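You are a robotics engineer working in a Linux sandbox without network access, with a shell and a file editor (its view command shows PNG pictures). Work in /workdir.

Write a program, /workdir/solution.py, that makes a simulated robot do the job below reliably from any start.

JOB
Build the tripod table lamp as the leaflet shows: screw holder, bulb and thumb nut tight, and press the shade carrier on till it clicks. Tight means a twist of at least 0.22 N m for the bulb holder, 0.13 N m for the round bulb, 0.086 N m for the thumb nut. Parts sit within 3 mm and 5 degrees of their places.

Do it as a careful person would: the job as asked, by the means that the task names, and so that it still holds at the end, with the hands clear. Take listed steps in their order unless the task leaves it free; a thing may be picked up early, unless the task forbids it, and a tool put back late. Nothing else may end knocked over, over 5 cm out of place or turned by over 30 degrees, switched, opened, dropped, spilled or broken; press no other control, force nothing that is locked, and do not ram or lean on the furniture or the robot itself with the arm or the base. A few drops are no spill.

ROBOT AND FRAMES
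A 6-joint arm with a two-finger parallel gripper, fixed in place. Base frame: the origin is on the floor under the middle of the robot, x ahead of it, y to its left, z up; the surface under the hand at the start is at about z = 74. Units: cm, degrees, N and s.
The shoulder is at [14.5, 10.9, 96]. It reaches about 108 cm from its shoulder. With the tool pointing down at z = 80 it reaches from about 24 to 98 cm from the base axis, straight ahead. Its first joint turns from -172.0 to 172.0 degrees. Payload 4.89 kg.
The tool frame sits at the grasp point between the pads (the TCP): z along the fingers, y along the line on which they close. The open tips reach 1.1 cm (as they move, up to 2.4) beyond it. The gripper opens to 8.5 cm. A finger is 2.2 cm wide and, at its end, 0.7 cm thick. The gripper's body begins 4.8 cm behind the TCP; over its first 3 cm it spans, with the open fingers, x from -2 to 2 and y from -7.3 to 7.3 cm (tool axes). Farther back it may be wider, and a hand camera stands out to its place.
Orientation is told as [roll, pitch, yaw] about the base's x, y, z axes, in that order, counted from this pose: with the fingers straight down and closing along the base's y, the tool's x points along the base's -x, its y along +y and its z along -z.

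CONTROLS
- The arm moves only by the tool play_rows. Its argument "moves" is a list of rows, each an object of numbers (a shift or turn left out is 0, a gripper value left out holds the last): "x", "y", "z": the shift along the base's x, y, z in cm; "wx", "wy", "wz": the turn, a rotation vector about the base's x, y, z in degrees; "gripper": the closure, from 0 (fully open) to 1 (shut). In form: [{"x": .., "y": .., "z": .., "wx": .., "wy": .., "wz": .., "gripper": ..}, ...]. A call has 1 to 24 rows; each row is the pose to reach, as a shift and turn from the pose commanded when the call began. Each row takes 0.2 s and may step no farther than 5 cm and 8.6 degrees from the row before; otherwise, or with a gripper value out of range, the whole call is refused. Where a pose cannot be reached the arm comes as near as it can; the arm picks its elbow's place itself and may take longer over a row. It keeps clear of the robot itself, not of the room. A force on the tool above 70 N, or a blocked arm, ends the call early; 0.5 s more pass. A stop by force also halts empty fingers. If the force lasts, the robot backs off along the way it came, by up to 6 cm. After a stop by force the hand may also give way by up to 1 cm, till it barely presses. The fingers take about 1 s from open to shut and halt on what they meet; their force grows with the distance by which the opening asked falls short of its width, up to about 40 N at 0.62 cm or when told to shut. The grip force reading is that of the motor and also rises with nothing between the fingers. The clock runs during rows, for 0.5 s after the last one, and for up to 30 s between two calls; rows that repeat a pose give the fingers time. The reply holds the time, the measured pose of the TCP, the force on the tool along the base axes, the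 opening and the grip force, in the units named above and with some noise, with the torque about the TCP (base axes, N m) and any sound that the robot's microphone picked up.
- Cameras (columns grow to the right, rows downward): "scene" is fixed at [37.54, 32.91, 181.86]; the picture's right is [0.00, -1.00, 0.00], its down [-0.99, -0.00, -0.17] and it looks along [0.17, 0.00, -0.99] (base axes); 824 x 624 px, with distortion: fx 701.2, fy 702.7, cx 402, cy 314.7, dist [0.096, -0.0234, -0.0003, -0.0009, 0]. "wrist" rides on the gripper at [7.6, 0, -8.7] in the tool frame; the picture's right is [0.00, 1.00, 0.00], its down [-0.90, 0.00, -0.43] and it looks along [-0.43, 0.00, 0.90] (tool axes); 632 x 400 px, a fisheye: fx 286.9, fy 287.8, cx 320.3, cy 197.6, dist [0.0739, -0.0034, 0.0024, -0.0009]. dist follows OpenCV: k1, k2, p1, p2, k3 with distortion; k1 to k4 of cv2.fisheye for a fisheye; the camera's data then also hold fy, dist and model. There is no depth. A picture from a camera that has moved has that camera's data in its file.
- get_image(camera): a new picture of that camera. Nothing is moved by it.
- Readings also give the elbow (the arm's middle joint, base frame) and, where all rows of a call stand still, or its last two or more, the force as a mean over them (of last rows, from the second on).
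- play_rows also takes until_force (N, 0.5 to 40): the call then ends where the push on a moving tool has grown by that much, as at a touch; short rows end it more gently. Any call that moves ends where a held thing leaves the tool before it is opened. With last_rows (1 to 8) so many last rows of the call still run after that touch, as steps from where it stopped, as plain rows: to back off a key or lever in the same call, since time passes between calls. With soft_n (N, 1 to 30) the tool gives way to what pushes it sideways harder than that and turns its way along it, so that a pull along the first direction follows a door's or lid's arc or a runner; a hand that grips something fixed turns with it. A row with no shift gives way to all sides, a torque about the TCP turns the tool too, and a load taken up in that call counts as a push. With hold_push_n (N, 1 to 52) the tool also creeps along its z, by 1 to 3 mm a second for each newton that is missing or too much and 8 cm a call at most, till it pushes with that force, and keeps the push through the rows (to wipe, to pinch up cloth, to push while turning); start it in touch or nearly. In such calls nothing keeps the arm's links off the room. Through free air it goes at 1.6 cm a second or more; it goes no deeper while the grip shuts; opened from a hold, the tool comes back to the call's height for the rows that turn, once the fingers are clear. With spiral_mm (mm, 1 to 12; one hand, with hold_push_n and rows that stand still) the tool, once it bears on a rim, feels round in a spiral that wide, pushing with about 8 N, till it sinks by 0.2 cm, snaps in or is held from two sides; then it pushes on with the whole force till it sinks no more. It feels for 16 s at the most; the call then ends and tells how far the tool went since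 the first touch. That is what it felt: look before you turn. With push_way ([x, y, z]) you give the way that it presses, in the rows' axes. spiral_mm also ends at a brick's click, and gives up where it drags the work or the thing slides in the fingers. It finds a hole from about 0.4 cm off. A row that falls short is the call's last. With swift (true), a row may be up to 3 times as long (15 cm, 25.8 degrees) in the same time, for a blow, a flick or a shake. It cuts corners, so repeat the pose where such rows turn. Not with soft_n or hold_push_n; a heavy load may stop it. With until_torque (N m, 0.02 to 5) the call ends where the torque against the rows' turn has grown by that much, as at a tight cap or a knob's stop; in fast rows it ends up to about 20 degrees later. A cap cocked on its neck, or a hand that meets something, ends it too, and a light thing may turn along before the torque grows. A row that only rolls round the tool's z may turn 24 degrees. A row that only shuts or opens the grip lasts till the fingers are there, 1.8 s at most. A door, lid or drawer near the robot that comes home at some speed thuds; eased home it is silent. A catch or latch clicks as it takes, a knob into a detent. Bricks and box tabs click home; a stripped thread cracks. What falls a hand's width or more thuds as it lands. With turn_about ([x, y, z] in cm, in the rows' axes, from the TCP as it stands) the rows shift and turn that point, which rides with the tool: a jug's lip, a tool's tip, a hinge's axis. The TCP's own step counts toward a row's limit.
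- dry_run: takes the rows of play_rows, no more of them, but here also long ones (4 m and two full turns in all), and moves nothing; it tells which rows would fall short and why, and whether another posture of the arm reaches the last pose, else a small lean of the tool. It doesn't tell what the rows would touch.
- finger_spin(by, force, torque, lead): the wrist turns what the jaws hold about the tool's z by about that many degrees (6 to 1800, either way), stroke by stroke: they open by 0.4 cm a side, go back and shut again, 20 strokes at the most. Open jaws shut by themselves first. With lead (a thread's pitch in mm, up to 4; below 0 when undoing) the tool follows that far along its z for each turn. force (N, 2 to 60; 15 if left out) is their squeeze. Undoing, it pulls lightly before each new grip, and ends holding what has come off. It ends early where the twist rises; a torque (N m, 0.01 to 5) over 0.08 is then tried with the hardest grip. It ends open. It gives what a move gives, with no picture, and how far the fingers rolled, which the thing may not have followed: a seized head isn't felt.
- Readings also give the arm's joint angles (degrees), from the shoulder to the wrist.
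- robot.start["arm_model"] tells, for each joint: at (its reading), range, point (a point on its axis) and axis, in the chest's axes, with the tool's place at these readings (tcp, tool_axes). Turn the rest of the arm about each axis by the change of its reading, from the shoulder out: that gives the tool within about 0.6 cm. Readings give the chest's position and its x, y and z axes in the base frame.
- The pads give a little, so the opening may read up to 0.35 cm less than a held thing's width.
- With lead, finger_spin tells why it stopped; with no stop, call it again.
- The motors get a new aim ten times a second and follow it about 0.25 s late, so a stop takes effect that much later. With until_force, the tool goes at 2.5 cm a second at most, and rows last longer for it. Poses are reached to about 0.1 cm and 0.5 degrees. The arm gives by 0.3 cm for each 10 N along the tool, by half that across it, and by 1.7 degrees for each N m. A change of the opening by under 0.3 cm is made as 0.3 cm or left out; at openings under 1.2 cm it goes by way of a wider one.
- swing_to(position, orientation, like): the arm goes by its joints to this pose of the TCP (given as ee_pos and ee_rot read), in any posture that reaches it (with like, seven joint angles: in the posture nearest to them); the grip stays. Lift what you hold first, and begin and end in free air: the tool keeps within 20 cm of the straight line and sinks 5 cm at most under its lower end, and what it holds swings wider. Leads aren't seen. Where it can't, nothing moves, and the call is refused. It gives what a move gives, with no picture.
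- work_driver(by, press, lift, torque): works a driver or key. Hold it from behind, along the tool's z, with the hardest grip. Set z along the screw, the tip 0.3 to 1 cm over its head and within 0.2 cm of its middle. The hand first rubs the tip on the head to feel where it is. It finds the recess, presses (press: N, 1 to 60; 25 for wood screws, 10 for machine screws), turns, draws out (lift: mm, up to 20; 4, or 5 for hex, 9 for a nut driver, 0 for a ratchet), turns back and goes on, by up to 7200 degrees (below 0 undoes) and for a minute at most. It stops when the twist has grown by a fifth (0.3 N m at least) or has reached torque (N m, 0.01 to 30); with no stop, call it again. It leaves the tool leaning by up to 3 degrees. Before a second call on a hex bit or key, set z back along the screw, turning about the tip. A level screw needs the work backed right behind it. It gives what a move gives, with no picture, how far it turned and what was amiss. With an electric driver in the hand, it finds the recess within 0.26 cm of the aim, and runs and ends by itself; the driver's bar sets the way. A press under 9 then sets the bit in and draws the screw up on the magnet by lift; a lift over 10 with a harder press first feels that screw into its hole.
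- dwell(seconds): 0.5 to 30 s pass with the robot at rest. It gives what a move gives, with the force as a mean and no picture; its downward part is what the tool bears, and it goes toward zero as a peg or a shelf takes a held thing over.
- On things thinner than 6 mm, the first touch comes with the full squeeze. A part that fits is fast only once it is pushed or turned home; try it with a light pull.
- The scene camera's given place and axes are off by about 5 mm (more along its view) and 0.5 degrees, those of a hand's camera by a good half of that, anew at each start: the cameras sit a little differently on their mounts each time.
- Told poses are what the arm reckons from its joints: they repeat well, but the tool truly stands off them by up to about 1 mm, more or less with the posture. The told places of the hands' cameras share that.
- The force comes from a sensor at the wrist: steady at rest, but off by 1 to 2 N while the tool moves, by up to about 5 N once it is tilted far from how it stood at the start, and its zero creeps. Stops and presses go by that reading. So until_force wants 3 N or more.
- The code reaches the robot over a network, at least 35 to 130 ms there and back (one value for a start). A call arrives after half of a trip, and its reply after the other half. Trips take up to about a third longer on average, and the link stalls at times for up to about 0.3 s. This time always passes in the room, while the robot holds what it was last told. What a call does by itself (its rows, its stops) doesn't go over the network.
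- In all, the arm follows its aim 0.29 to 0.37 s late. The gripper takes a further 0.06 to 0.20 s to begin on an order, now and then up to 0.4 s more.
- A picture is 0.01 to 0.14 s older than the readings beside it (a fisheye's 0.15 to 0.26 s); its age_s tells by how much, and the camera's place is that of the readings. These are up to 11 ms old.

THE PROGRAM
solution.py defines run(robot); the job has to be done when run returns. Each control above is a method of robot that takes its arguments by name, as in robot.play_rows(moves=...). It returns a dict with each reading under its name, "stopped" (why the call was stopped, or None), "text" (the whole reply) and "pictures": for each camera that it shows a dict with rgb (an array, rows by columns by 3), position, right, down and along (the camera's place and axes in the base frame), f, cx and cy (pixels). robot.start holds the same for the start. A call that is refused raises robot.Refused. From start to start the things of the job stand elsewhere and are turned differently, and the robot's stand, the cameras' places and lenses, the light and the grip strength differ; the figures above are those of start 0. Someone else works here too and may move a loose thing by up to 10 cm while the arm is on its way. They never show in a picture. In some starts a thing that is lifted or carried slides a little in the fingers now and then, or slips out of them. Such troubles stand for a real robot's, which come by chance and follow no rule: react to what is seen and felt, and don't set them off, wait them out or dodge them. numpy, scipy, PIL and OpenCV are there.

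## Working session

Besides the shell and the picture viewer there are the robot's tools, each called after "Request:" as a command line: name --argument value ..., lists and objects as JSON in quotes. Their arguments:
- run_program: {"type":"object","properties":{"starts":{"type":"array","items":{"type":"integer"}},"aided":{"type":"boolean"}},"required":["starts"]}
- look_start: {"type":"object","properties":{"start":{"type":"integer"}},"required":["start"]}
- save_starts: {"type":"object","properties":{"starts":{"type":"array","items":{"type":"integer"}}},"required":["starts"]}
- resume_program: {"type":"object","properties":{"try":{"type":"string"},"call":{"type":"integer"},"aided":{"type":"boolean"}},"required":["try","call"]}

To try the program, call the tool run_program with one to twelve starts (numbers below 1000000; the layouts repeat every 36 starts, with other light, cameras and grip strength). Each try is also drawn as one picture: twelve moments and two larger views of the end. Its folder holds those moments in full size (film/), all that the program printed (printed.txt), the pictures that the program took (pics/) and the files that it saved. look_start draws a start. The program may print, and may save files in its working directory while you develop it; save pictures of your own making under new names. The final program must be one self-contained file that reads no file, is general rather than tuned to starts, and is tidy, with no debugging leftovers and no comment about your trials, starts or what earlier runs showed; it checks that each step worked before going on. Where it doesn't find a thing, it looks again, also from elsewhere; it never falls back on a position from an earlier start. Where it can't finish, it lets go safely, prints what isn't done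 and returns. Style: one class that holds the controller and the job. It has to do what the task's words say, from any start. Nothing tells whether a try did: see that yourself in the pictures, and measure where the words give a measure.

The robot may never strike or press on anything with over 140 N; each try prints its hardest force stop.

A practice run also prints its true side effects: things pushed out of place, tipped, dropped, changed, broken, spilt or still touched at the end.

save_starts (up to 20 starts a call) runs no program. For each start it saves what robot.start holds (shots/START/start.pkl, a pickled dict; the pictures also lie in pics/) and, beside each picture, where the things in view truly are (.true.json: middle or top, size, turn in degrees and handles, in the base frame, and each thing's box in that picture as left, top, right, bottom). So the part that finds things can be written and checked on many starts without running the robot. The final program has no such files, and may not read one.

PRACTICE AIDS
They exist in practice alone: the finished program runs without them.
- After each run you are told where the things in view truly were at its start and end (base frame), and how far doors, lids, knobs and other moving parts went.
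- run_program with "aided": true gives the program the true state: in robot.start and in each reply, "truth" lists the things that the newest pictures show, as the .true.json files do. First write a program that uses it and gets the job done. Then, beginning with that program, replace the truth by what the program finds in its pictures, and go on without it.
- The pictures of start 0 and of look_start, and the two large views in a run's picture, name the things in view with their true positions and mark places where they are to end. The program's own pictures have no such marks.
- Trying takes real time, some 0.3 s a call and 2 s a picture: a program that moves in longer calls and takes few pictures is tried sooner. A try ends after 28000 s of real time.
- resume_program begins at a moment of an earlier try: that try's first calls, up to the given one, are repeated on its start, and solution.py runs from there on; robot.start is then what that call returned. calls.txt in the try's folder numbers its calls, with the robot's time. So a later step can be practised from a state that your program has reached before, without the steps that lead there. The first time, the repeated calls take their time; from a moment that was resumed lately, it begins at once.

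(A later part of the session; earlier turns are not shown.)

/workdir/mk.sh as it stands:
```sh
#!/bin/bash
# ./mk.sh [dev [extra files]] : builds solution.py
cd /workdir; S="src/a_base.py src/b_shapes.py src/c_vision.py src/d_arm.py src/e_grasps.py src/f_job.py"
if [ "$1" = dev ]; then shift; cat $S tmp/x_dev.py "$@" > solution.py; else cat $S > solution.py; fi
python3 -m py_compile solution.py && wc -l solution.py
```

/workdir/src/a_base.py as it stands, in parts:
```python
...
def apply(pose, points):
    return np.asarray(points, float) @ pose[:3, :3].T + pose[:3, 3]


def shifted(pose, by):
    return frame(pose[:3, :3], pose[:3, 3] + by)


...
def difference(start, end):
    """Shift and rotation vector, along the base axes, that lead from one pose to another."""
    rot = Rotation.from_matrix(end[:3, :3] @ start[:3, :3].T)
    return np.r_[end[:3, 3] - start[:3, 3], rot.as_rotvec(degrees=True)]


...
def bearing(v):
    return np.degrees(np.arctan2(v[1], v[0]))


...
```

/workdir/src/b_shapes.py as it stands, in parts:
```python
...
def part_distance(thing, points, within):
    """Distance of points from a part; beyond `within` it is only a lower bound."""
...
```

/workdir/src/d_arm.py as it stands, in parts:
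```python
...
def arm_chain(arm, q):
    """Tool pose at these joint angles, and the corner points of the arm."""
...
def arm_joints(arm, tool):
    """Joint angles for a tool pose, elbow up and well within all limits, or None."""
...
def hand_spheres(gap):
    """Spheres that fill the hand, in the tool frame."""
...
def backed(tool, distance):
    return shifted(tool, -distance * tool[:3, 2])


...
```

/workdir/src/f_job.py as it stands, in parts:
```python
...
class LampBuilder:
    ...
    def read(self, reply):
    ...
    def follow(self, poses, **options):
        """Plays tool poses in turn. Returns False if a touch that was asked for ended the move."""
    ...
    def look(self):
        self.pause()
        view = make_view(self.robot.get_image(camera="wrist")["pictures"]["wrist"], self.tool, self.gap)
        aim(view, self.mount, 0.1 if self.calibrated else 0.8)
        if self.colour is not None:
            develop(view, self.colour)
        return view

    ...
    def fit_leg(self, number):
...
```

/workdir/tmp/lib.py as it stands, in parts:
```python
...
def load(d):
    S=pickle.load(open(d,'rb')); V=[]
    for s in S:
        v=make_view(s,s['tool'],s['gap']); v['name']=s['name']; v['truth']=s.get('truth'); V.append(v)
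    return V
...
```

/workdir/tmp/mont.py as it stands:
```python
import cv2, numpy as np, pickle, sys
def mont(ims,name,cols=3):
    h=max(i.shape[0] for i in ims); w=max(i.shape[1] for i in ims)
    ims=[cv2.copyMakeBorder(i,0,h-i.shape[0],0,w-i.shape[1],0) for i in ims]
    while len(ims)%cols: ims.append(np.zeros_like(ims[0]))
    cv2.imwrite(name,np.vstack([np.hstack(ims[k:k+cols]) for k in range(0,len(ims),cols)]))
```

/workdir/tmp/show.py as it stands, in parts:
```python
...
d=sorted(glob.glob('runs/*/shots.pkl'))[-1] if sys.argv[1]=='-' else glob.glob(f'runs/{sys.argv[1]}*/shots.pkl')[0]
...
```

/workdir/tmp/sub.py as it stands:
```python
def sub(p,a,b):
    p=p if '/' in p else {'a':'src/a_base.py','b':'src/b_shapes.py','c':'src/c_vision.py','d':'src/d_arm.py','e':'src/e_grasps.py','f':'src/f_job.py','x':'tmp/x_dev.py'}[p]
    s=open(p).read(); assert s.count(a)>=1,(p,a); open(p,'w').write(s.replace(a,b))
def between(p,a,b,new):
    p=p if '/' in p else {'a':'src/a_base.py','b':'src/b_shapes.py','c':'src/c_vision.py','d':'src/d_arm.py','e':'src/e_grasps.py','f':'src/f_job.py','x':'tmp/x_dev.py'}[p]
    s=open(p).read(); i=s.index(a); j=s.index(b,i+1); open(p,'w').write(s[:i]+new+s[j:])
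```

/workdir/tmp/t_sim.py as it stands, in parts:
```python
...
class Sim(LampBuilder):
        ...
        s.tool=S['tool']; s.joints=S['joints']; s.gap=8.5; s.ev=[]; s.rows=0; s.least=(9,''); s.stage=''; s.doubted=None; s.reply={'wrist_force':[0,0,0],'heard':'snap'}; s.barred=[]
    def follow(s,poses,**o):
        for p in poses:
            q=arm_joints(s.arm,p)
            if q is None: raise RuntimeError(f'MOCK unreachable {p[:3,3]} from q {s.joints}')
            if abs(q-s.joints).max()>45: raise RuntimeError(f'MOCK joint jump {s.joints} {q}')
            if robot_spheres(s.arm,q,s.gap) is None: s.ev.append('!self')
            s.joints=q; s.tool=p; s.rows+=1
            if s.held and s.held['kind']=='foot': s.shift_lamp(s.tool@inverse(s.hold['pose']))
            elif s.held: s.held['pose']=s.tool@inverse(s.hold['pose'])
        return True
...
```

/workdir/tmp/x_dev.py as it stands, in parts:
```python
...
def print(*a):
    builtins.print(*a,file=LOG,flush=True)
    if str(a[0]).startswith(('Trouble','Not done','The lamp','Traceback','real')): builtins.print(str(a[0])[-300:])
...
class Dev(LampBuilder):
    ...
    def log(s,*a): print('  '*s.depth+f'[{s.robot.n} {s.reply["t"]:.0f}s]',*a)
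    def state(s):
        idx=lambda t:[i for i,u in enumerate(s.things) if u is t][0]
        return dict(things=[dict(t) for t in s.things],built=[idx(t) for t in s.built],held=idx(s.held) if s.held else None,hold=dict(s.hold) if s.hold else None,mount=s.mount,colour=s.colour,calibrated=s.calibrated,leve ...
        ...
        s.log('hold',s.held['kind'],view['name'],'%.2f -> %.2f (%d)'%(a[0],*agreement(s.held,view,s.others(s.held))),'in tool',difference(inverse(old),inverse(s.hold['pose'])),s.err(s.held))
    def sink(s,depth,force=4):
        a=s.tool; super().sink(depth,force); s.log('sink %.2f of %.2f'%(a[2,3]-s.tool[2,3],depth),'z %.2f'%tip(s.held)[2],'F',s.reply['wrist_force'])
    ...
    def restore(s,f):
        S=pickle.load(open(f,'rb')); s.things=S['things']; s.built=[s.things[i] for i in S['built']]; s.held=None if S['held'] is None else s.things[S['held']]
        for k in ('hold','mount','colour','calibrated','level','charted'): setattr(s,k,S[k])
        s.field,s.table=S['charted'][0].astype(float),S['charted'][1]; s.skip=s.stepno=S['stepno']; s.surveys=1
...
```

Request:
run_program --starts '[10,11,15,28]' --aided true

```text
start 10: the program ran to its end; ended at 2350 s after 1308 calls; force stops 0; side effects: none; picture: runs/037_start10/film.png
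truly, at the start (base frame, cm): lamp foot middle [17.7, 70.2, 82.1], turned -156.0 degrees; lamp leg middle [53.6, 62.8, 74.7], turned -11.0 degrees; lamp leg middle [56.0, 49.9, 74.7], turned -50.0 degrees; lamp leg middle [67.1, 48.1, 74.7], turned -44.0 degrees; lamp hub middle [45.1, 51.6, 75.0], turned -43.0 degrees; drum shade middle [28.9, 91.7, 79.3], turned 39.0 degrees; bulb holder middle [29.3, 60.2, 75.8], turned 146.0 degrees; round bulb middle [43.6, 34.6, 75.5], turned -154.0 degrees; shade carrier middle [38.3, 39.6, 75.8], turned -27.0 degrees; thumb nut middle [35.8, 79.2, 75.2], turned -76.0 degrees
truly, at the end (base frame, cm): lamp foot middle [16.0, 70.0, 82.1], turned -91.0 degrees; lamp leg middle [17.8, 72.9, 81.6], turned -120.0 degrees; lamp leg middle [12.6, 70.1, 81.6], turned 179.0 degrees; lamp leg middle [17.6, 67.0, 81.6], turned 121.0 degrees; lamp hub middle [16.1, 70.1, 88.0], turned -31.0 degrees; drum shade middle [16.1, 70.1, 95.2], turned -86.0 degrees; bulb holder middle [16.0, 70.0, 90.7], turned 75.0 degrees; round bulb middle [16.0, 70.0, 94.4], turned -114.0 degrees; shade carrier middle [16.0, 70.0, 95.3], turned -146.0 degrees; thumb nut middle [16.0, 70.0, 101.7], turned 110.0 degrees
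Trouble: a move ended short (out of reach).
Trouble: the leg isn't where it was.
Trouble: the fingers met something on the way to the carrier.
Trouble: the carrier slipped out of the fingers.
The lamp is built.
real 1253 s cpu 59 s mem 343 MB

start 11: the program ran to its end; ended at 1943 s after 1015 calls; force stops 0; side effects: none; picture: runs/037_start11/film.png
truly, at the start (base frame, cm): lamp foot middle [42.0, 75.7, 82.1], turned -15.0 degrees; lamp leg middle [55.1, 66.6, 74.7], turned -45.0 degrees; lamp leg middle [61.2, 62.1, 74.7], turned -43.0 degrees; lamp leg middle [65.8, 53.7, 74.7], turned -36.0 degrees; lamp hub middle [45.9, 41.0, 75.0], turned -35.0 degrees; drum shade middle [20.9, 98.2, 79.3], turned -122.0 degrees; bulb holder middle [47.4, 57.5, 75.8], turned -22.0 degrees; round bulb middle [73.7, 48.0, 75.5], turned 13.0 degrees; shade carrier middle [16.8, 68.5, 75.8], turned -178.0 degrees; thumb nut middle [21.6, 57.9, 75.2], turned -39.0 degrees
truly, at the end (base frame, cm): lamp foot middle [38.1, 70.0, 82.1], turned -112.0 degrees; lamp leg middle [38.5, 66.6, 81.6], turned 100.0 degrees; lamp leg middle [35.0, 71.3, 81.6], turned -22.0 degrees; lamp leg middle [40.8, 72.1, 81.6], turned -142.0 degrees; lamp hub middle [38.2, 70.1, 88.0], turned -47.0 degrees; drum shade middle [38.1, 70.1, 95.2], turned 96.0 degrees; bulb holder middle [38.1, 70.0, 90.7], turned -109.0 degrees; round bulb middle [38.1, 70.0, 94.4], turned 112.0 degrees; shade carrier middle [38.1, 70.0, 95.3], turned 95.0 degrees; thumb nut middle [38.1, 70.0, 101.7], turned -162.0 degrees
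Trouble: the holder jams before it is home.
The lamp is built.
real 977 s cpu 41 s mem 295 MB

start 15: the program ran to its end; ended at 2129 s after 1125 calls; force stops 0; side effects: none; picture: runs/037_start15/film.png
truly, at the start (base frame, cm): lamp foot middle [48.3, 20.9, 82.1], turned -110.0 degrees; lamp leg middle [68.3, 13.0, 74.7], turned -96.0 degrees; lamp leg middle [70.4, 4.7, 74.7], turned -93.0 degrees; lamp leg middle [70.8, -2.7, 74.7], turned -91.0 degrees; lamp hub middle [71.5, 27.4, 75.0], turned -128.0 degrees; drum shade middle [70.2, 54.5, 79.3], turned -106.0 degrees; bulb holder middle [73.0, -12.6, 75.8], turned -73.0 degrees; round bulb middle [43.4, -5.6, 75.5], turned -139.0 degrees; shade carrier middle [55.7, 38.0, 80.0], turned -114.0 degrees; thumb nut middle [51.5, 52.3, 75.2], turned -54.0 degrees; block letter middle [53.0, -12.5, 77.4], turned -90.0 degrees; block letter middle [62.0, -12.5, 77.4], turned -90.0 degrees; bulb stand middle [56.0, -4.5, 75.0], turned -90.0 degrees; block letter middle [53.0, -20.5, 77.4], turned -90.0 degrees; block letter middle [62.0, -20.5, 77.4], turned -90.0 degrees; block letter middle [71.0, -20.5, 77.4], turned -90.0 degrees
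truly, at the end (base frame, cm): lamp foot middle [52.0, 20.0, 82.1], turned -137.0 degrees; lamp leg middle [49.7, 22.5, 81.6], turned -47.0 degrees; lamp leg middle [50.9, 16.8, 81.6], turned 76.0 degrees; lamp leg middle [55.3, 20.8, 81.6], turned -167.0 degrees; lamp hub middle [52.1, 20.1, 88.0], turned -143.0 degrees; drum shade middle [52.0, 20.0, 95.3], turned 154.0 degrees; bulb holder middle [52.0, 20.0, 90.8], turned -45.0 degrees; round bulb middle [52.0, 20.1, 94.4], turned 173.0 degrees; shade carrier middle [52.0, 20.0, 95.4], turned -145.0 degrees; thumb nut middle [52.0, 20.0, 101.8], turned 159.0 degrees; bulb stand middle [56.0, -4.5, 75.0], turned -90.0 degrees
Trouble: a move ended short (out of reach).
Trouble: the fingers missed the shade.
The lamp is built.
real 1030 s cpu 47 s mem 298 MB

start 28: the program ran to its end; ended at 688 s after 362 calls; force stops 0; side effects: none; picture: runs/037_start28/film.png
truly, at the start (base frame, cm): lamp foot middle [37.8, 56.9, 82.1], turned -45.0 degrees; lamp leg middle [50.9, 50.8, 74.7], turned -28.0 degrees; lamp leg middle [62.4, 48.4, 74.7], turned -42.0 degrees; lamp leg middle [70.1, 43.9, 74.7], turned -42.0 degrees; lamp hub middle [45.6, 68.4, 75.0], turned -166.0 degrees; drum shade middle [30.7, 90.3, 79.3], turned -48.0 degrees; bulb holder middle [21.5, 51.2, 75.8], turned -114.0 degrees; round bulb middle [28.9, 45.8, 75.5], turned 158.0 degrees; shade carrier middle [26.0, 62.5, 76.7], turned 61.0 degrees; thumb nut middle [5.5, 57.2, 75.2], turned 22.0 degrees
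truly, at the end (base frame, cm): lamp foot middle [37.8, 57.0, 82.1], turned -80.0 degrees; lamp leg middle [39.9, 54.4, 81.6], turned -49.0 degrees; lamp leg middle [62.4, 48.2, 74.7], turned -44.0 degrees; lamp leg middle [63.0, 42.9, 74.7], turned -36.0 degrees; lamp hub middle [45.6, 68.4, 75.0], turned -166.0 degrees; drum shade middle [30.7, 90.3, 79.3], turned -48.0 degrees; bulb holder middle [21.5, 51.2, 75.8], turned -114.0 degrees; round bulb middle [28.9, 45.8, 75.5], turned 158.0 degrees; shade carrier middle [25.4, 61.9, 75.8], turned 66.0 degrees; thumb nut middle [5.5, 57.2, 75.2], turned 22.0 degrees; block letter middle [60.5, 21.6, 77.4], turned -45.0 degrees; bulb stand middle [56.9, 29.3, 75.0], turned -45.0 degrees; block letter middle [66.8, 27.9, 77.4], turned -45.0 degrees; block letter middle [66.1, 15.9, 77.4], turned -45.0 degrees
Trouble: the fingers missed the leg.
Trouble: the fingers met something on the way to the leg.
Trouble: the fingers met something on the way to the leg.
Trouble: the fingers met something on the way to the leg.
Trouble: the fingers met something on the way to the leg.
Trouble: the fingers met something on the way to the leg.
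Not done: leg 2, leg 3, placing the foot, hub, holder, bulb, carrier, shade, nut.
real 252 s cpu 38 s mem 327 MB
```

```bash
cd /workdir && cat > tmp/lg.py <<'E'
import sys,re
L=open(f'/workdir/runs/{sys.argv[1]}_start{sys.argv[2]}/log.txt').read().split('\n'); ins=False; out=[]; sinks=[]
def flush():
    global sinks
    if sinks: out.append(' sinks z '+' '.join(sinks) if len(sinks)<12 else ' sinks(%d) z '%len(sinks)+' '.join(sinks[:4])+' .. '+' '.join(sinks[-3:])); sinks=[]
for l in L:
    if re.match(r'\[\d+ \d+s\] survey',l): flush(); ins=True; out.append(l); continue
    if ins and l.startswith(' '):
        if ' NO ' in l: out.append(re.sub(r'\[\'.*?\]','',l)[:40])
        continue
    ins=False
    m=re.search(r'\] sink .* z (\S+)',l)
    if m: sinks.append(m[1]); continue
    flush()
    l=re.sub(r' +',' ',l).replace('[ ','[').replace(' ]',']').replace("'",'').replace('the twist at the wrist rose to the torque asked for','TWIST').replace('; the commanded pose is now the measured one','')
    l=re.sub(r'(?<![0-9])0\.','.',l); l=re.sub(r'\[(\d+) \d+s\]',r'\1',l); l=re.sub(r'-?\.(?=[ \]])','0',l) if 0 else l
    out.append(l[:160])
flush()
print('\n'.join(out))
E
cat > tmp/lg.sh <<'E'
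#!/bin/bash
python3 /workdir/tmp/lg.py $1 $2
E
tmp/lg.sh 037 28; tmp/lg.sh 037 10 | head -150
```

```text
[0 0s] survey
61 fit_leg
 61 insert leg
 61 pick leg [70. 44. 75.] cost .15 q [17. 50. 91. 162. 63. 132.]
 67 refit leg [20] OK .92 moved [-.01 -.06 . . . .17] err [.01 -.02 .03] tilt 90.0/90
Trouble: the fingers missed the leg.
[75 158s] survey
  [116 234s] refit leg  NO 0.00 moved [0
116 fit_leg
 116 insert leg
 116 pick leg [51. 51. 75.] cost .15 q [44. 54. 66. 92. 111. -35.]
 120 refit leg [34] OK .93 moved [.08 .08 . . . .21] err [.09 .14 .03] tilt 90.0/90
 127 held gap 1.2 F [.7, .2, -.1]
 131 refit foot [35] OK .89 moved [. -.01 -.08 . . -.19] err [. .07 -.02] tilt .0/0 yaw -.2
 131 hold leg 35 .63 -> .83 (85) in tool [.12 -.04 .11 .09 1.21 .38] err [.06 .09 .04] tilt 179.0/1
 sinks z 76.40
 138 refit foot [36] OK .88 moved [-. -. .02 . . .] err [. .07 .] tilt .0/0 yaw -.2
 138 tip rise .01 36 .78 -> .79 (84) moved [. .04 -.] err [.13 .17 .05] tilt 179.5/0
 sinks z 75.02
 145 refit leg [37] OK .79 moved [-.01 .08 .05 .35 -.43 1.03] err [.1 .25 .05] tilt 179.4/1
145 fit_leg
 145 carry_foot 1.3
 145 pick foot [38. 57. 74.] cost .00 q [49. 27. 91. 118. 90. -16.]
 149 refit foot [38] OK .71 moved [-. .02 -. . . -.03] err [. .08 -.] tilt .0/0 yaw -.2
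 154 held gap .91 F [-.2, -.4, -12.3]
 161 refit foot [39] OK .74 moved [-.15 .08 -.01 . . 5.09] err [-.04 .09 -.01] tilt .0/0 yaw -.0
 161 insert leg
 161 pick leg [63. 43. 75.] cost .30 q [32. 55. 64. 96. 111. -40.]
 165 refit leg [40] OK .91 moved [.05 .08 . . -. .03] err [.01 .16 .03] tilt 90.0/90
Trouble: the fingers met something on the way to the leg.
[168 323s] survey
211 fit_leg
 211 insert leg
 211 pick leg [63. 43. 75.] cost .30 q [32. 55. 63. 96. 111. -40.]
 215 refit leg [55] OK .91 moved [.05 .01 . . . .08] err [.03 .18 .03] tilt 90.0/90
Trouble: the fingers met something on the way to the leg.
[218 419s] survey
258 fit_leg
 258 insert leg
 258 pick leg [63. 43. 75.] cost .30 q [32. 55. 64. 96. 111. -40.]
 263 refit leg [69] OK .93 moved [.04 .05 . . . .05] err [-.02 .15 .03] tilt 90.0/90
Trouble: the fingers met something on the way to the leg.
[266 507s] survey
306 fit_leg
 306 insert leg
 306 pick leg [63. 43. 75.] cost .30 q [32. 55. 63. 96. 111. -40.]
 311 refit leg [83] OK .90 moved [.05 .07 . . . -.1] err [.02 .2 .03] tilt 90.0/90
Trouble: the fingers met something on the way to the leg.
[314 596s] survey
354 fit_leg
 354 insert leg
 354 pick leg [63. 43. 75.] cost .30 q [32. 55. 64. 96. 111. -40.]
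 358 refit leg [97] OK .94 moved [.07 .09 . -. -. .04] err [.02 .16 .03] tilt 90.0/90
Trouble: the fingers met something on the way to the leg.
361 withdraw
Not done: leg 2, leg 3, placing the foot, hub, holder, bulb, carrier, shade, nut.
real 252 s cpu 38 s mem 327 MB

[0 0s] survey
63 fit_leg
 63 insert leg
 63 pick leg [54. 63. 75.] cost .15 q [34. 51. 85. 151. 59. 118.]
 70 refit leg [21] OK .93 moved [-.14 -.02 . . . .19] err [-.06 . .03] tilt 90.0/90
 77 held gap 1.2 F [-1.5, .0, 1.3]
 83 refit foot [22] OK .94 moved [-.07 .02 .03 . . .02] err [-.16 -.01 .07] tilt .0/0 yaw -.3
 83 hold leg 22 .36 -> .92 (76) in tool [-.02 .11 -.01 -.03 .32 -.05] err [-.12 .17 .03] tilt .3/180
 sinks z 76.48
 90 refit foot [23] OK .93 moved [.04 -.01 -.01 . . -.01] err [-.13 -.02 .06] tilt .0/0 yaw -.3
 90 tip rise -.01 23 .58 -> .85 (80) moved [.07 -.06 -.01] err [-.12 .03 .04] tilt .2/179
 sinks z 75.05
 97 refit leg [24] OK .83 moved [-.06 .08 .04 .06 -.35 .93] err [-.09 .09 .1] tilt .4/179
97 fit_leg
 97 carry_foot 1.3
 97 pick foot [18. 70. 74.] cost .00 q [70. 34. 79. 114. 90. -4.]
 101 refit foot [25] OK .72 moved [.03 -.02 -.02 . . -.2] err [-.1 -.03 .04] tilt .0/0 yaw -.5
 108 held gap .91 F [-.6, -.2, -12.9]
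Trouble: a move ended short (out of reach).
[113 229s] survey
153 fit_leg
 153 insert leg
 153 pick leg [67. 48. 75.] cost .30 q [23. 50. 89. 160. 69. 138.]
 159 refit leg [39] NO .00 moved [. . . . . .] err [4.52 -2.73 .03] tilt 90.0/90
Trouble: the leg isnt where it was.
[159 323s] survey
  [203 410s] refit leg  NO 0.00 moved [0
203 fit_leg
 203 insert leg
 203 pick leg [56. 50. 75.] cost .30 q [38. 56. 59. 88. 102. -22.]
 207 refit leg [54] OK .89 moved [-. .02 . . -. .23] err [-.02 .09 .03] tilt 90.0/90
 214 held gap 1.2 F [.1, 1.1, -1.7]
 219 refit foot [55] OK .76 moved [.09 -.17 .04 . -. -.49] err [-.09 -.13 .04] tilt .1/0 yaw -.8
 219 hold leg 55 .51 -> .88 (82) in tool [-.04 .08 .08 -.14 .67 .15] err [-.22 -.15 .05] tilt 179.2/0
 sinks z 76.45
 226 refit foot [56] OK .74 moved [-.02 .05 .02 -. . .1] err [-.11 -.08 .06] tilt .1/0 yaw -.7
 226 tip rise .01 56 .67 -> .74 (80) moved [-.06 .02 .01] err [-.42 -.07 .08] tilt 178.8/0
 sinks z 76.40 75.35 75.08
 240 refit leg [57] OK .79 moved [.08 -.08 .03 .24 .45 .62] err [-.23 -.17 .09] tilt 179.5/1
240 fit_leg
 240 carry_foot 1.3
 240 pick foot [17. 70. 74.] cost .00 q [70. 34. 80. 114. 90. 52.]
 246 refit foot [58] OK .61 moved [-.03 .07 .02 . . .25] err [-.14 -.01 .08] tilt .1/0 yaw -.5
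 253 held gap .91 F [-.8, -.1, -13.2]
 260 refit foot [59] OK .63 moved [-.05 -.01 -.01 . . -5.12] err [-.04 -.07 .05] tilt .0/0 yaw .4
 260 insert leg
 260 pick leg [62. 51. 75.] cost .30 q [27. 48. 93. 166. 72. 145.]
 265 refit leg [60] OK .92 moved [-.02 -.11 . -. . .23] err [-.16 -.09 .03] tilt 90.0/90
 272 held gap 1.2 F [-1.7, -.7, 1.3]
 277 refit foot [61] OK .81 moved [-.05 .08 .01 . . -.66] err [-.1 .01 .05] tilt .0/0 yaw -.3
 277 hold leg 61 .69 -> .88 (77) in tool [.17 .04 -.02 -.01 -.52 -.01] err [-. .02 .05] tilt .6/180
 sinks z 76.45
 284 refit foot [62] OK .79 moved [-.02 -. .01 . . .55] err [-.11 .01 .07] tilt .0/0 yaw .3
 284 tip rise .01 62 .73 -> .76 (72) moved [-.05 -.02 -.01] err [-.11 -.06 .07] tilt .2/179
 sinks z 76.25 75.04
 292 refit leg [63] OK .75 moved [.11 .16 .03 -.01 -.41 -.24] err [.04 .17 .1] tilt .4/180
292 choose_site
 292 insert bulb
 292 pick bulb [42. 32. 74.] cost .00 q [36. 36. 99. 112. 105. -31.]
 296 refit bulb [64] OK .96 moved [.02 .01 .01 -.69 .26 -.21] err [-.03 .1 -.03] tilt 70.3/73
 303 held gap 3.67 F [.0, .7, -1.9]
 307 refit stand [65] OK .91 moved [.1 -.02 . . . .] err [-.01 .01 .] tilt .0/0
 307 hold bulb 65 .78 -> .81 (81) in tool [.11 -.05 -.15 .32 1.58 -.19] err [.02 -.02 .1] tilt 1.2/3
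 sinks z 76.12
 315 refit stand [66] OK .91 moved [-. .02 . . . .] err [-.01 .03 .] tilt .0/0
 315 tip rise -.11 66 .79 -> .84 (80) moved [-.02 .02 .] err [-.01 .01 .14] tilt .4/2
 sinks z 74.60 74.59
 325 refit bulb [67] OK .87 moved [-.12 .05 .15 .15 .37 .03] err [-.01 -.03 .1] tilt .4/0
 325 carry_foot 1.3
 325 pick foot [17. 70. 74.] cost .00 q [70. 34. 79. 114. 90. -3.]
 329 refit foot [68] OK .51 moved [.03 -.07 -.01 . . .44] err [-.08 -.06 .06] tilt .0/0 yaw .7
 336 held gap .96 F [-.7, -.1, -13.4]
 343 refit foot [69] OK .51 moved [-.01 .05 -.01 . . -.37] err [-.07 -.05 .06] tilt .0/0 yaw -.2
343 fit hub
 343 insert hub
 343 pick hub [45. 52. 74.] cost .00 q [41. 39. 98. 137. 90. 1.]
 347 refit hub [70] OK .86 moved [.04 . . . . .] err [-.11 . .] tilt .0/0
 354 held gap 5.64 F [-.7, -.4, -.5]
 358 refit foot [71] OK .49 moved [. -.01 -.02 . . -.2] err [-.07 -.06 .03] tilt .0/0 yaw -.4
 358 hold hub 71 .30 -> .66 (114) in tool [-.01 .09 -.15 -.01 -.11 -.] err [-.13 .01 .1] tilt .4/0
 sinks z 87.11
 371 refit hub [72] OK .49 moved [.02 .11 .03 .57 .55 .] err [-.14 -.06 .06] tilt .8/0
371 fit holder
 371 insert holder
 371 pick holder [29. 60. 74.] cost .00 q [57. 37. 98. 136. 90. -3.]
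 375 refit holder [73] OK .79 moved [.02 -. . . . .] err [-.06 .03 -.02] tilt .0/0
 380 held gap 4.44 F [-.6, -.2, -1.2]
 384 refit foot [74] OK .50 moved [-.01 -.01 .02 . . .03] err [-.08 -.07 .05] tilt .0/0 yaw -.3
 384 hold holder 74 .65 -> .86 (108) in tool [.1 .08 -.16 .02 -.01 .01] err [-.12 -.16 .16] tilt .5/0
 sinks z 90.38
 392 refit foot [75] OK .52 moved [-.01 .03 -.02 . . -.24] err [-.09 -.04 .03] tilt .0/0 yaw -.6
 392 tip rise -.15 75 .80 -> .83 (110) moved [.01 .07 -.08] err [-.15 -.05 .08] tilt .4/0
 sinks z 89.52
 400 centre [-.11 .06 .03 -.48 .15 .]
 400 screw holder
 [401] finger_spin {fingers rolled: 1050.0, strokes: 8} gap 6.65
 [402] finger_spin {stopped: TWIST, fingers rolled: 38.0, strokes: 2} gap 6.65
 402 tighten holder .33
 411 twist .018 q6 -40 F [-.8, -.6, -.1]
 418 twist .120 q6 -28 F [.7, -.7, .4]
 423 twist .198 q6 -26 F [-1.4, -.2, .0]
 428 twist .242 q6 -24 F [-1.3, .2, -.3]
 434 twist .188 q6 -18 F [1.6, -1.3, -.3]
 439 twist .300 q6 -16 F [.0, -1.8, 1.4]
 444 twist .247 q6 -14 F [1.3, 1.4, .0]
 450 twist .250 q6 -9 F [.2, .3, .0]
 455 twist .422 q6 -7 F [-.7, -.2, .0]
457 fit bulb
 457 insert bulb
 457 pick bulb [57. 36. 74.] cost .00 q [23. 33. 101. 134. 90. 50.]
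 462 refit bulb [76] OK .76 moved [-.1 -.03 . . . .] err [-.01 -.1 -.05] tilt .0/0
 469 held gap 3.79 F [-.3, -.4, -.8]
 474 refit foot [77] OK .57 moved [.08 -.09 .02 . . -.04] err [-.1 -.03 .05] tilt .0/0 yaw 10.4
 474 hold bulb 77 .62 -> .84 (86) in tool [-. .11 -.11 -.5 -.62 -.] err [-.12 .05 .06] tilt .8/1
 sinks z 92.64
 482 refit foot [78] OK .56 moved [-.04 -.01 -.01 . . .02] err [-.14 -.04 .04] tilt .0/0 yaw 10.4
 482 tip rise -.05 78 .83 -> .85 (86) moved [-.02 .01 -.01] err [-.13 .05 .09] tilt .3/1
 sinks z 91.98
 490 centre [-.08 -.03 .02 .63 .33 -.]
 490 screw bulb
 [491] finger_spin {fingers rolled: 1050.0, strokes: 7} gap 5.52
 [492] finger_spin {stopped: TWIST, fingers rolled: 8.0, strokes: 2} gap 5.52
 492 tighten bulb .21
 503 twist .012 q6 -40 F [-.2, -.3, -.1]
 512 twist .150 q6 -28 F [-.2, -.7, -.1]
 517 twist .158 q6 -26 F [-.4, -.4, .0]
 522 twist .165 q6 -24 F [-.3, -.2, -.5]
 527 twist .178 q6 -22 F [-.1, -.2, -.4]
 532 twist .183 q6 -20 F [-.6, -.6, .2]
 537 twist .205 q6 -18 F [-.3, -.3, .1]
 542 twist .245 q6 -16 F [.1, -.1, .2]
544 fit carrier
 544 insert carrier
 544 pick carrier [41. 45. 77.] cost .00 q [31. 30. 137. 192. 79. 150.]
 550 refit carrier [79] OK .89 moved [-1.01 .43 -.03 -8.71 -19.74 -.05] err [-.15 -.09 .05] tilt 101.4/101
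Trouble: the fingers met something on the way to the carrier.
[553 1172s] survey
597 fit carrier
 597 insert carrier
 597 pick carrier [40. 45. 77.] cost .75 q [40. 35. 137. 204. 95. 150.]
 601 refit carrier [94] OK .87 moved [.01 -.01 .08 -.45 -.92 -.21] err [-.13 -.06 .08] tilt 101.3/101
 606 held gap 5.47 F [-.3, -.4, .8]
 [607] play_rows {stopped: stopped in row 12: the held thing left the tool} gap 1.15
Trouble: the carrier slipped out of the fingers.
[607 1280s] survey
650 fit carrier
 650 insert carrier
 650 pick carrier [28. 66. 77.] cost .25 q [57. 62. 48. 82. 79. -10.]
 654 refit carrier [109] OK .87 moved [.02 . .07 -.07 -.98 .07] err [-.14 -.05 .1] tilt 100.9/101
 661 held gap 5.47 F [-.3, .7, -1.5]
```

```bash
cd /workdir && sed -n '166,168p' runs/037_start28/calls.txt | cut -c1-700; echo; sed -n '108,113p' runs/037_start10/calls.txt | cut -c1-400; ls runs/037_start28 | head -20; tmp/lg.sh 037 11 | grep -A32 "fit holder" | head -60
```

```text
166 319.3 s play_rows
167 321.7 s play_rows
168 323.1 s play_rows

108 219.6 s play_rows
109 221.1 s play_rows
110 222.7 s play_rows
111 224.0 s play_rows
112 226.4 s play_rows
113 228.7 s play_rows
calls.txt
ck_0.pkl
ck_145.pkl
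ck_61.pkl
film
film.png
log.txt
pics
printed.txt
shots.pkl
solution.py
state.pkl
376 fit holder
 376 insert holder
 376 pick holder [47. 57. 74.] cost .00 q [43. 44. 86. 130. 90. 3.]
 380 refit holder [49] OK .81 moved [-.02 .06 . . . .] err [.05 -.02 -.02] tilt .0/0
 386 held gap 4.49 F [.2, .2, -1.0]
 390 refit foot [50] OK .49 moved [.03 -.04 -.03 . . .21] err [.02 -.05 -.11] tilt .0/0 yaw -1.1
 390 hold holder 50 .75 -> .94 (118) in tool [.08 -.02 -.02 .02 -.04 -.] err [-.03 -.07 .] tilt .1/0
 sinks z 90.22
 397 refit foot [51] OK .52 moved [. -.01 .05 . . -.38] err [.02 -.05 -.06] tilt .0/0 yaw -1.4
 397 tip rise -.08 51 .93 -> .93 (118) moved [-. -.01 .] err [.03 -.07 -.] tilt .5/0
 sinks z 89.45
 404 centre [-.02 -.1 -.04 .06 .08 .2]
 404 screw holder
 [405] finger_spin {stopped: TWIST, fingers rolled: 542.0, strokes: 6} gap 6.67
Trouble: the holder jams before it is home.
[407 791s] survey
447 fit holder
 452 refit holder [65] OK .75 moved [-.06 -.05 . . . .] err [-.03 -.08 -.03] tilt .0/0
 455 screw holder
 [456] finger_spin {stopped: TWIST, fingers rolled: 518.0, strokes: 9} gap 6.63
 456 tighten holder .33
 465 twist -.040 q6 -40 F [1.0, -1.0, 1.1]
 471 twist .122 q6 -34 F [-2.5, .3, .7]
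 481 twist .178 q6 -16 F [-2.3, .0, .6]
 488 twist .230 q6 -6 F [2.3, -2.1, .8]
 496 twist .145 q6 2 F [.5, -2.1, 1.8]
 501 twist .185 q6 4 F [-.7, -2.2, 1.8]
 508 twist .242 q6 10 F [1.3, -1.5, .5]
 513 twist .223 q6 12 F [-.8, -.9, .5]
 519 twist .245 q6 16 F [1.7, .1, .1]
 524 twist .315 q6 18 F [-.2, -1.8, .9]
526 fit bulb
 526 insert bulb
 526 pick bulb [57. 44. 74.] cost .00 q [29. 37. 93. 130. 90. -30.]
 529 refit bulb [66] OK .90 moved [-.02 .05 . . . .] err [.05 -.05 -.05] tilt .0/0
 536 held gap 3.78 F [.0, -.7, .0]
 540 refit foot [67] OK .59 moved [.01 -.02 .14 . . -.13] err [.04 -.06 -.07] tilt .0/0 yaw 31.6
 540 hold bulb 67 .70 -> .86 (84) in tool [-.07 -.03 -.08 .27 -.76 .] err [.08 .02 -.01] tilt .8/0
 sinks z 92.58
 548 refit foot [68] OK .56 moved [-.01 -.01 -.01 . . -.48] err [.03 -.07 -.08] tilt .0/0 yaw 31.1
 548 tip rise -.11 68 .76 -> .83 (88) moved [-.02 -.02 -.05] err [.11 .02 -.04] tilt .1/1
 sinks z 91.88
 553 centre [-.02 -.02 .1 .28 -.61 .]
 553 screw bulb
 [554] finger_spin {fingers rolled: 1050.0, strokes: 7} gap 5.38
 [555] finger_spin {stopped: TWIST, fingers rolled: 8.0, strokes: 2} gap 5.38
 555 tighten bulb .21
 565 twist -.002 q6 -40 F [.1, -.8, .5]
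 572 twist .115 q6 -32 F [.2, -1.1, .3]
 577 twist .128 q6 -30 F [.3, -.9, .1]
```

```bash
cd /workdir && cat tmp/show.py | head -30; python3 - <<'E'
exec(open('tmp/sub.py').read())
sub('x','''    def sink(s,depth''','''    def follow(s,poses,**o):
        try:
            r=super().follow(poses,**o)
            if not r and o.get('until_force') in (5,6): s.log('stop, left',difference(s.tool,poses[-1]),'F',s.reply['wrist_force'],'T',s.reply['ft_torque'],'z %.2f'%s.tool[2,3])
            return r
        except RuntimeError:
            s.log('short, left',difference(s.tool,poses[-1]),'q',s.joints,'F',s.reply['wrist_force'],'T',s.reply['ft_torque'],s.reply['text'][:200]); raise
    def sink(s,depth''')
E
cat > tmp/x4.py <<'E'
def MAIN(d):
    d.restore('/workdir/runs/037_start28/ck_145.pkl')
    try: d.fit_leg(2)
    except RuntimeError as e: print('Trouble',e)
    d.look()
E
./mk.sh dev tmp/x4.py
```

```text
from mont import *
import glob
d=sorted(glob.glob('runs/*/shots.pkl'))[-1] if sys.argv[1]=='-' else glob.glob(f'runs/{sys.argv[1]}*/shots.pkl')[0]
S=pickle.load(open(d,'rb')); print(d,[p['name'] for p in S])
ims=[]
for i in (eval(sys.argv[2]) if len(sys.argv)>2 else range(len(S))):
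    p=S[i]; im=p['rgb'][:,:,::-1].copy()
    if im.shape[0]>400: im=cv2.resize(im,(528,400),interpolation=cv2.INTER_AREA)
    cv2.putText(im,p['name'],(5,25),0,0.8,(0,0,255),2); ims.append(im)
mont(ims,'tmp/m.png',min(3,len(ims)))
1879 solution.py
```

Request:
resume_program --try "037_start28" --call 145 --aided true

```text
start 28: the program ran to its end; ended at 327 s after 27 calls; force stops 0; side effects: none; picture: runs/038_start28/film.png
truly, at the start (base frame, cm): lamp foot middle [37.8, 56.9, 82.1], turned -45.0 degrees; lamp leg middle [50.9, 50.8, 74.7], turned -28.0 degrees; lamp leg middle [62.4, 48.4, 74.7], turned -42.0 degrees; lamp leg middle [70.1, 43.9, 74.7], turned -42.0 degrees; lamp hub middle [45.6, 68.4, 75.0], turned -166.0 degrees; drum shade middle [30.7, 90.3, 79.3], turned -48.0 degrees; bulb holder middle [21.5, 51.2, 75.8], turned -114.0 degrees; round bulb middle [28.9, 45.8, 75.5], turned 158.0 degrees; shade carrier middle [26.0, 62.5, 76.7], turned 61.0 degrees; thumb nut middle [5.5, 57.2, 75.2], turned 22.0 degrees
truly, at the end (base frame, cm): lamp foot middle [37.8, 57.0, 82.1], turned -80.0 degrees; lamp leg middle [39.9, 54.4, 81.6], turned -49.0 degrees; lamp leg middle [62.3, 48.3, 74.7], turned -42.0 degrees; lamp leg middle [63.0, 42.9, 74.7], turned -36.0 degrees; lamp hub middle [45.6, 68.4, 75.0], turned -166.0 degrees; drum shade middle [30.7, 90.3, 79.3], turned -48.0 degrees; bulb holder middle [21.5, 51.2, 75.8], turned -114.0 degrees; round bulb middle [28.9, 45.8, 75.5], turned 158.0 degrees; block letter middle [66.8, 27.9, 77.4], turned -45.0 degrees; bulb stand middle [56.9, 29.3, 75.0], turned -45.0 degrees; block letter middle [78.8, 28.6, 77.4], turned -45.0 degrees; block letter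 middle [60.5, 21.6, 77.4], turned -45.0 degrees; block letter middle [72.5, 22.3, 77.4], turned -45.0 degrees; lamp leaflet middle [63.2, 73.8, 87.3], turned -45.0 degrees; block letter middle [66.1, 15.9, 77.4], turned -45.0 degrees; block letter middle [84.5, 23.0, 77.4], turned -45.0 degrees
Trouble
real 14 s cpu 2 s mem 118 MB
```

```bash
cd /workdir && tmp/lg.sh 038 28 | tail -5; tail -4 runs/038_start28/log.txt | cut -c1-250; python3 tmp/show.py 038 "[-2,-1]"
```

```text
 22 refit leg [2] OK .91 moved [.05 .07 . -. -. -.13] err [.02 .16 .03] tilt 90.0/90
 24 stop, left [-.12 -.28 -.46 -.08 .11 .08] F [.4, -.6, 2.0] T [.12, .09, -.04] z 77.36
Trouble the fingers met something on the way to the leg
real 14 s cpu 2 s mem 118 MB

    [22 320s] refit leg ['2'] OK 0.91 moved [ 0.05  0.07  0.   -0.   -0.   -0.13] err [0.02 0.16 0.03] tilt 90.0/90
    [24 324s] stop, left [-0.12 -0.28 -0.46 -0.08  0.11  0.08] F [0.4, -0.6, 2.0] T [0.12, 0.09, -0.04] z 77.36
Trouble the fingers met something on the way to the leg
real 14 s cpu 2 s mem 118 MB
runs/038_start28/shots.pkl ['0', '1', '2', '3']
```

View /workdir/tmp/m.png

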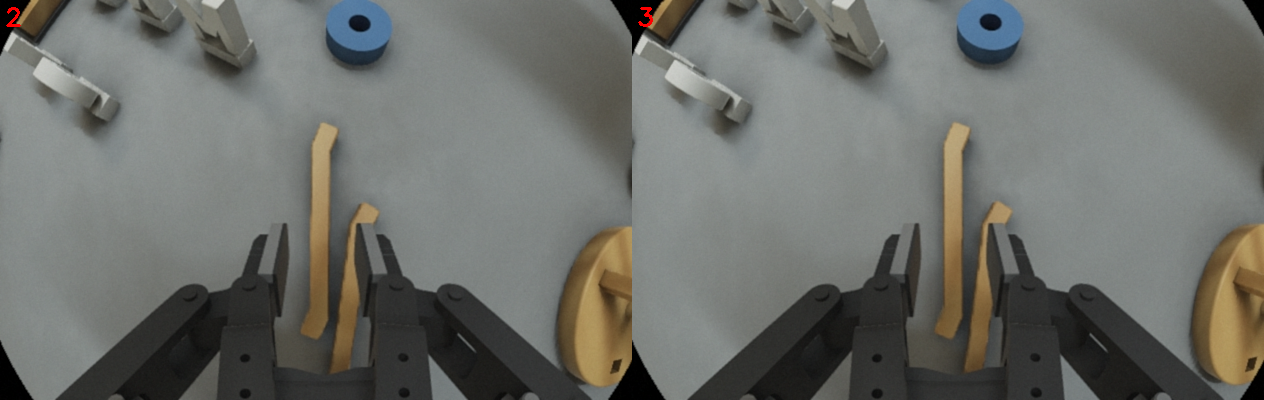

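```bash
cd /workdir && cat tmp/lib.py | head -40; grep -n -A12 "116 234s" runs/037_start28/log.txt | grep -E "^\S+\s+(leg|foot)" | head; cat > tmp/dbg1.py <<'E'
import sys; sys.argv=['x']
exec(open('tmp/t_sim.py').read().split("if __name__")[0])
np.set_printoptions(precision=2)
S=pickle.load(open('runs/038_start28/shots.pkl','rb'))[-1]
th=S['state']['things']
for t in th:
    if t['kind']=='leg': print(t['pose'][:3,3],bearing(t['pose'][:3,2]),t['pose'][2,1])
tool=backed(S['tool'],-6)
for back in (0,.55):
  h=hand_spheres(3.1); P=apply(backed(tool,back),h[:,:3])
  for t in th:
    if t['kind']=='leg': d=part_distance(t,P,3)-h[:,3]; print(back,d.min(),h[d.argmin()])
  print('floor',(P[:,2]-h[:,3]).min())
E
python3 tmp/dbg1.py
```

```text
import pickle,glob,sys,time,os
os.chdir('/workdir')
for f in ('a_base','b_shapes','c_vision','d_arm'): exec(compile(open(f'src/{f}.py').read(),f'src/{f}.py','exec'))
sys.path.insert(0,'tmp')
from mont import mont
NAMES={'lamp foot':'foot','lamp leg':'leg','lamp hub':'hub','drum shade':'shade','bulb holder':'holder','round bulb':'bulb','shade carrier':'carrier','thumb nut':'nut','bulb stand':'stand'}
def load(d):
    S=pickle.load(open(d,'rb')); V=[]
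    for s in S:
        v=make_view(s,s['tool'],s['gap']); v['name']=s['name']; v['truth']=s.get('truth'); V.append(v)
    return V
def draw(view,things,others=(),k=1):
    im=cv2.resize(view['rgb'][:,:,::-1].astype(np.uint8),None,fx=k,fy=k,interpolation=cv2.INTER_CUBIC)
    cs,_=cv2.findContours(view['mask'],cv2.RETR_LIST,cv2.CHAIN_APPROX_NONE); cv2.drawContours(im,[(c*k).astype(int) for c in cs],-1,(255,255,0),1)
    for t in things:
        o=outline_in(view,t,others)
        if len(o[0])<5: continue
        P,sl,off,st,_=compare(view,t['pose'],o,.12)
        for p,f,s in zip((project(view,P)+.5)*k-.5,off,st): cv2.circle(im,(int(p[0]*16),int(p[1]*16)),10 if k<3 else 16,(255,0,0) if s<.4 else (0,255,0) if abs(f)<.8 else (0,0,255),-1,cv2.LINE_AA,4)
    cv2.putText(im,str(view.get('name')),(5,25),0,.8,(0,0,255),2)
    return im
def crop(view,t,others=(),size=300):
    P=project(view,placed_spheres(t)[:,:3]); lo,hi=np.clip(P.min(0),0,[632,400]),np.clip(P.max(0),0,[632,400]); c=(lo+hi)/2; r=max(hi-lo)/2+10; k=size/2/r
    im=cv2.warpAffine(view['rgb'][:,:,::-1].astype(np.uint8),np.array([[k,0,size/2-k*c[0]],[0,k,size/2-k*c[1]]]),(size,size),flags=cv2.INTER_CUBIC)
    o=outline_in(view,t,others)
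    if len(o[0])>=5:
        P,sl,off,st,_=compare(view,t['pose'],o,.12)
        for p,f,s in zip((project(view,P)-c)*k+size/2,off,st): cv2.circle(im,(int(p[0]*16),int(p[1]*16)),16,(255,0,0) if s<.4 else (0,255,0) if abs(f)<.8 else (0,0,255),-1,cv2.LINE_AA,4)
    cv2.putText(im,'%s %.2f'%(view.get('name'),agreement(t,view,others)[0]),(3,15),0,.5,(0,0,255),1)
    return im
def err(t,truth):
    c=[np.array(u['centre']) for u in truth if NAMES.get(u['name'])==t['kind']]
    if not c: return np.full(3,np.nan)
    p=apply(t['pose'],[0,0,{'foot':8.1,'leg':0,'hub':1,'holder':1.8,'stand':1,'bulb':3.35,'carrier':6,'shade':5.3,'nut':1.2}[t['kind']]])
    return min((p-x for x in c),key=np.linalg.norm)
34-     foot [37.8  56.98 82.16] err [0.   0.08 0.06] tilt 0.0/0 yaw 0.0
36-     leg [50.9  50.86 74.73] err [0.   0.06 0.03] tilt 90.0/90
37-     leg [62.37 48.44 74.73] err [-0.03  0.04  0.03] tilt 90.0/90
44-     leg [62.96 42.98 74.73] err [-0.04  0.08  0.03] tilt 90.0/90
[39.96 54.43 81.6 ] -49.803108702248956 -5.223617700526111e-19
[62.37 48.44 74.73] -131.76860260361383 -1.0
[63.02 43.06 74.73] -125.42729651190231 -1.0
0 15.894356799857222 [-0.8   5.97 -7.09  0.6 ]
0 0.18621832029736918 [-0.77  1.93  1.35  0.38]
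0 0.9379340192480338 [ 0.77 -1.93  2.04  0.38]
floor 74.3471900479367
0.55 15.85313911281635 [ 0.    5.97 -7.09  0.7 ]
0.55 0.19048093256314114 [-0.77  1.93  1.35  0.38]
0.55 0.9405215147177984 [-0.77 -1.93  2.04  0.38]
floor 74.82445813959136
```

```bash
cd /workdir && tmp/lg.sh 037 15 | grep -B7 -A3 Trouble | cut -c1-140; cat > tmp/x4.py <<'E'
def MAIN(d):
    d.restore('/workdir/runs/037_start10/ck_97.pkl')
    try: d.fit_leg(2)
    except RuntimeError as e: print('Trouble',e)
    d.look()
E
./mk.sh dev tmp/x4.py
```

```text
 71 refit foot [18] OK .95 moved [-.08 .04 . . . .19] err [.11 . .02] tilt .0/0 yaw .2
 71 hold leg 18 .90 -> .92 (84) in tool [-.05 -.01 .07 .6 .38 .43] err [.26 .02 .01] tilt .1/180
 sinks z 76.42
 78 refit foot [19] OK .88 moved [.02 . -.01 . . .16] err [.13 .01 .01] tilt .0/0 yaw .3
 78 tip rise -.02 19 .77 -> .84 (83) moved [.06 .02 -.03] err [.34 . -.] tilt .7/179
 sinks z 76.39 75.97 75.00
 [90] play_rows {out of reach, approached as far as the arm can: "row 4 (row 4: the arm would meet the robots body; short by .7 cm and .0 de
Trouble: a move ended short (out of reach).
[90 196s] survey
121 fit_leg
121 fit_leg
--
 684 refit carrier [58] OK .78 moved [-.15 -.05 -.35 .68 .48 .65] err [-.13 -.06 .15] tilt .8/1
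 684 press carrier
 [696] play_rows {heard: snap} gap .99
697 fit shade
 697 insert shade
 697 pick shade [70. 55. 74.] cost .00 q [31. 56. 48. 104. 90. -13.]
 701 refit shade [59] OK .68 moved [-.1 -.05 . . . -.11] err [.16 -. -.01] tilt .0/0
Trouble: the fingers missed the shade.
[708 1390s] survey
  [745 1462s] refit shade  NO 0.05 moved
745 fit shade
1879 solution.py
```

Request:
resume_program --try "037_start10" --call 97 --aided true

```text
start 10: the program ran to its end; ended at 293 s after 55 calls; force stops 0; side effects: none; picture: runs/039_start10/film.png
truly, at the start (base frame, cm): lamp foot middle [17.7, 70.2, 82.1], turned -156.0 degrees; lamp leg middle [53.6, 62.8, 74.7], turned -11.0 degrees; lamp leg middle [56.0, 49.9, 74.7], turned -50.0 degrees; lamp leg middle [67.1, 48.1, 74.7], turned -44.0 degrees; lamp hub middle [45.1, 51.6, 75.0], turned -43.0 degrees; drum shade middle [28.9, 91.7, 79.3], turned 39.0 degrees; bulb holder middle [29.3, 60.2, 75.8], turned 146.0 degrees; round bulb middle [43.6, 34.6, 75.5], turned -154.0 degrees; shade carrier middle [38.3, 39.6, 75.8], turned -27.0 degrees; thumb nut middle [35.8, 79.2, 75.2], turned -76.0 degrees
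truly, at the end (base frame, cm): lamp foot middle [17.5, 70.2, 82.1], turned -171.0 degrees; lamp leg middle [20.7, 69.0, 81.6], turned 159.0 degrees; lamp leg middle [56.0, 49.9, 74.7], turned -50.0 degrees; lamp leg middle [17.2, 73.6, 81.6], turned 99.0 degrees; lamp hub middle [45.1, 51.6, 75.0], turned -43.0 degrees; drum shade middle [28.9, 91.7, 79.3], turned 39.0 degrees; bulb holder middle [29.3, 60.2, 75.8], turned 146.0 degrees; round bulb middle [43.6, 34.6, 75.5], turned -154.0 degrees; lamp leaflet middle [63.7, 79.7, 87.3], turned -46.0 degrees
real 42 s cpu 2 s mem 121 MB
```

```bash
cd /workdir && grep "out of reach" runs/037_start15/log.txt | cut -c1-400; cat > tmp/dbg1.py <<'E'
import sys; sys.argv=['x']
exec(open('tmp/t_sim.py').read().split("if __name__")[0])
np.set_printoptions(precision=1)
S=pickle.load(open('runs/037_start15/shots.pkl','rb'))[19]
arm=pickle.load(open('runs/037_start15/state.pkl','rb'))['arm']
print(arm['base'])
for b in (0,2,4,6):
    t=backed(shifted(S['tool'],-1.9*Z),b); q=arm_joints(arm,t); _,c=arm_chain(arm,q); print(b,t[:3,3],q,*c,c[0]+c[2]-c[1])
E
python3 tmp/dbg1.py; cat tmp/x3.py | head -40
```

```text
      [90] play_rows {'out of reach, approached as far as the arm can': "row 4 (row 4: the arm would meet the robot's body; short by 0.7 cm and 0.0 degrees)"} gap 2.08
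Trouble: a move ended short (out of reach).
[ 6.  0. 96.]
0 [47.1 15.6 80.7] [  8.5  56.  151.1 265.   99.8 -19.6] [ 40.8   5.2 119.8] [23.2  2.6 84.9] [21.2 15.8 84.9] [26.5 16.6 93.3] [ 38.9  18.5 119.8]
2 [45.4 15.7 81.7] [  9.4  55.3 153.7 266.8 100.5 -19.1] [ 40.5   5.7 120.2] [21.7  2.6 85.9] [19.5 15.8 85.9] [24.8 16.7 94.4] [ 38.3  19.  120.2]
4 [43.7 15.7 82.8] [ 10.5  54.6 156.3 268.7 101.4 -18.5] [ 40.1   6.3 120.6] [20.3  2.7 87. ] [17.8 15.8 87. ] [23.1 16.8 95.4] [ 37.6  19.5 120.6]
import re
def sweep(d,qa,qb,n=14):
    qs=list(np.linspace(d.joints,qa,25-n)[1:])+list(np.linspace(qa,qb,n+1)[1:])
    rows=[dict(zip(ROW_KEYS,map(float,difference(d.tool,arm_chain(d.arm,q)[0])))) for q in qs]
    try: t=d.robot.r.dry_run(moves=rows)['text']
    except d.robot.Refused as e: return 'REF '+str(e)[:80]
    m=re.search(r'row (\d+): ([^;]*);',t)
    if not m: return None
    q=qs[int(m.group(1))-1]
    return (np.round(q).astype(int).tolist(),arm_chain(d.arm,q)[1][0].round(1).tolist(),m.group(2)[:40])
def MAIN(d):
    q0=np.array([0,15,90,105,90,0.])
    d.follow(thinned(d.tool,[arm_chain(d.arm,q)[0] for q in joint_steps(d.joints,q0)]))
    for q2,q3 in ((0,110),(15,110),(30,110),(45,90),(60,60)):
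        print('right',q2,q3,sweep(d,[0,q2,q3,q2+q3,90,0],[-70,q2,q3,q2+q3,90,0]))
    for q1 in (-40,-20,0,10,20,30,45,60,75,90,105):
        print('back',q1,sweep(d,[q1,5,110,115,90,0],[q1,-37,130,93,90,0]))Traceback (most recent call last):
  File "/workdir/tmp/dbg1.py", line 8, in <module>
    t=backed(shifted(S['tool'],-1.9*Z),b); q=arm_joints(arm,t); _,c=arm_chain(arm,q); print(b,t[:3,3],q,*c,c[0]+c[2]-c[1])
                                                                    ~~~~~~~~~^^^^^^^
  File "src/d_arm.py", line 25, in arm_chain
    out, side = heading(q[0]), heading(q[0] + 90)
                        ~^^^
TypeError: 'NoneType' object is not subscriptable
```

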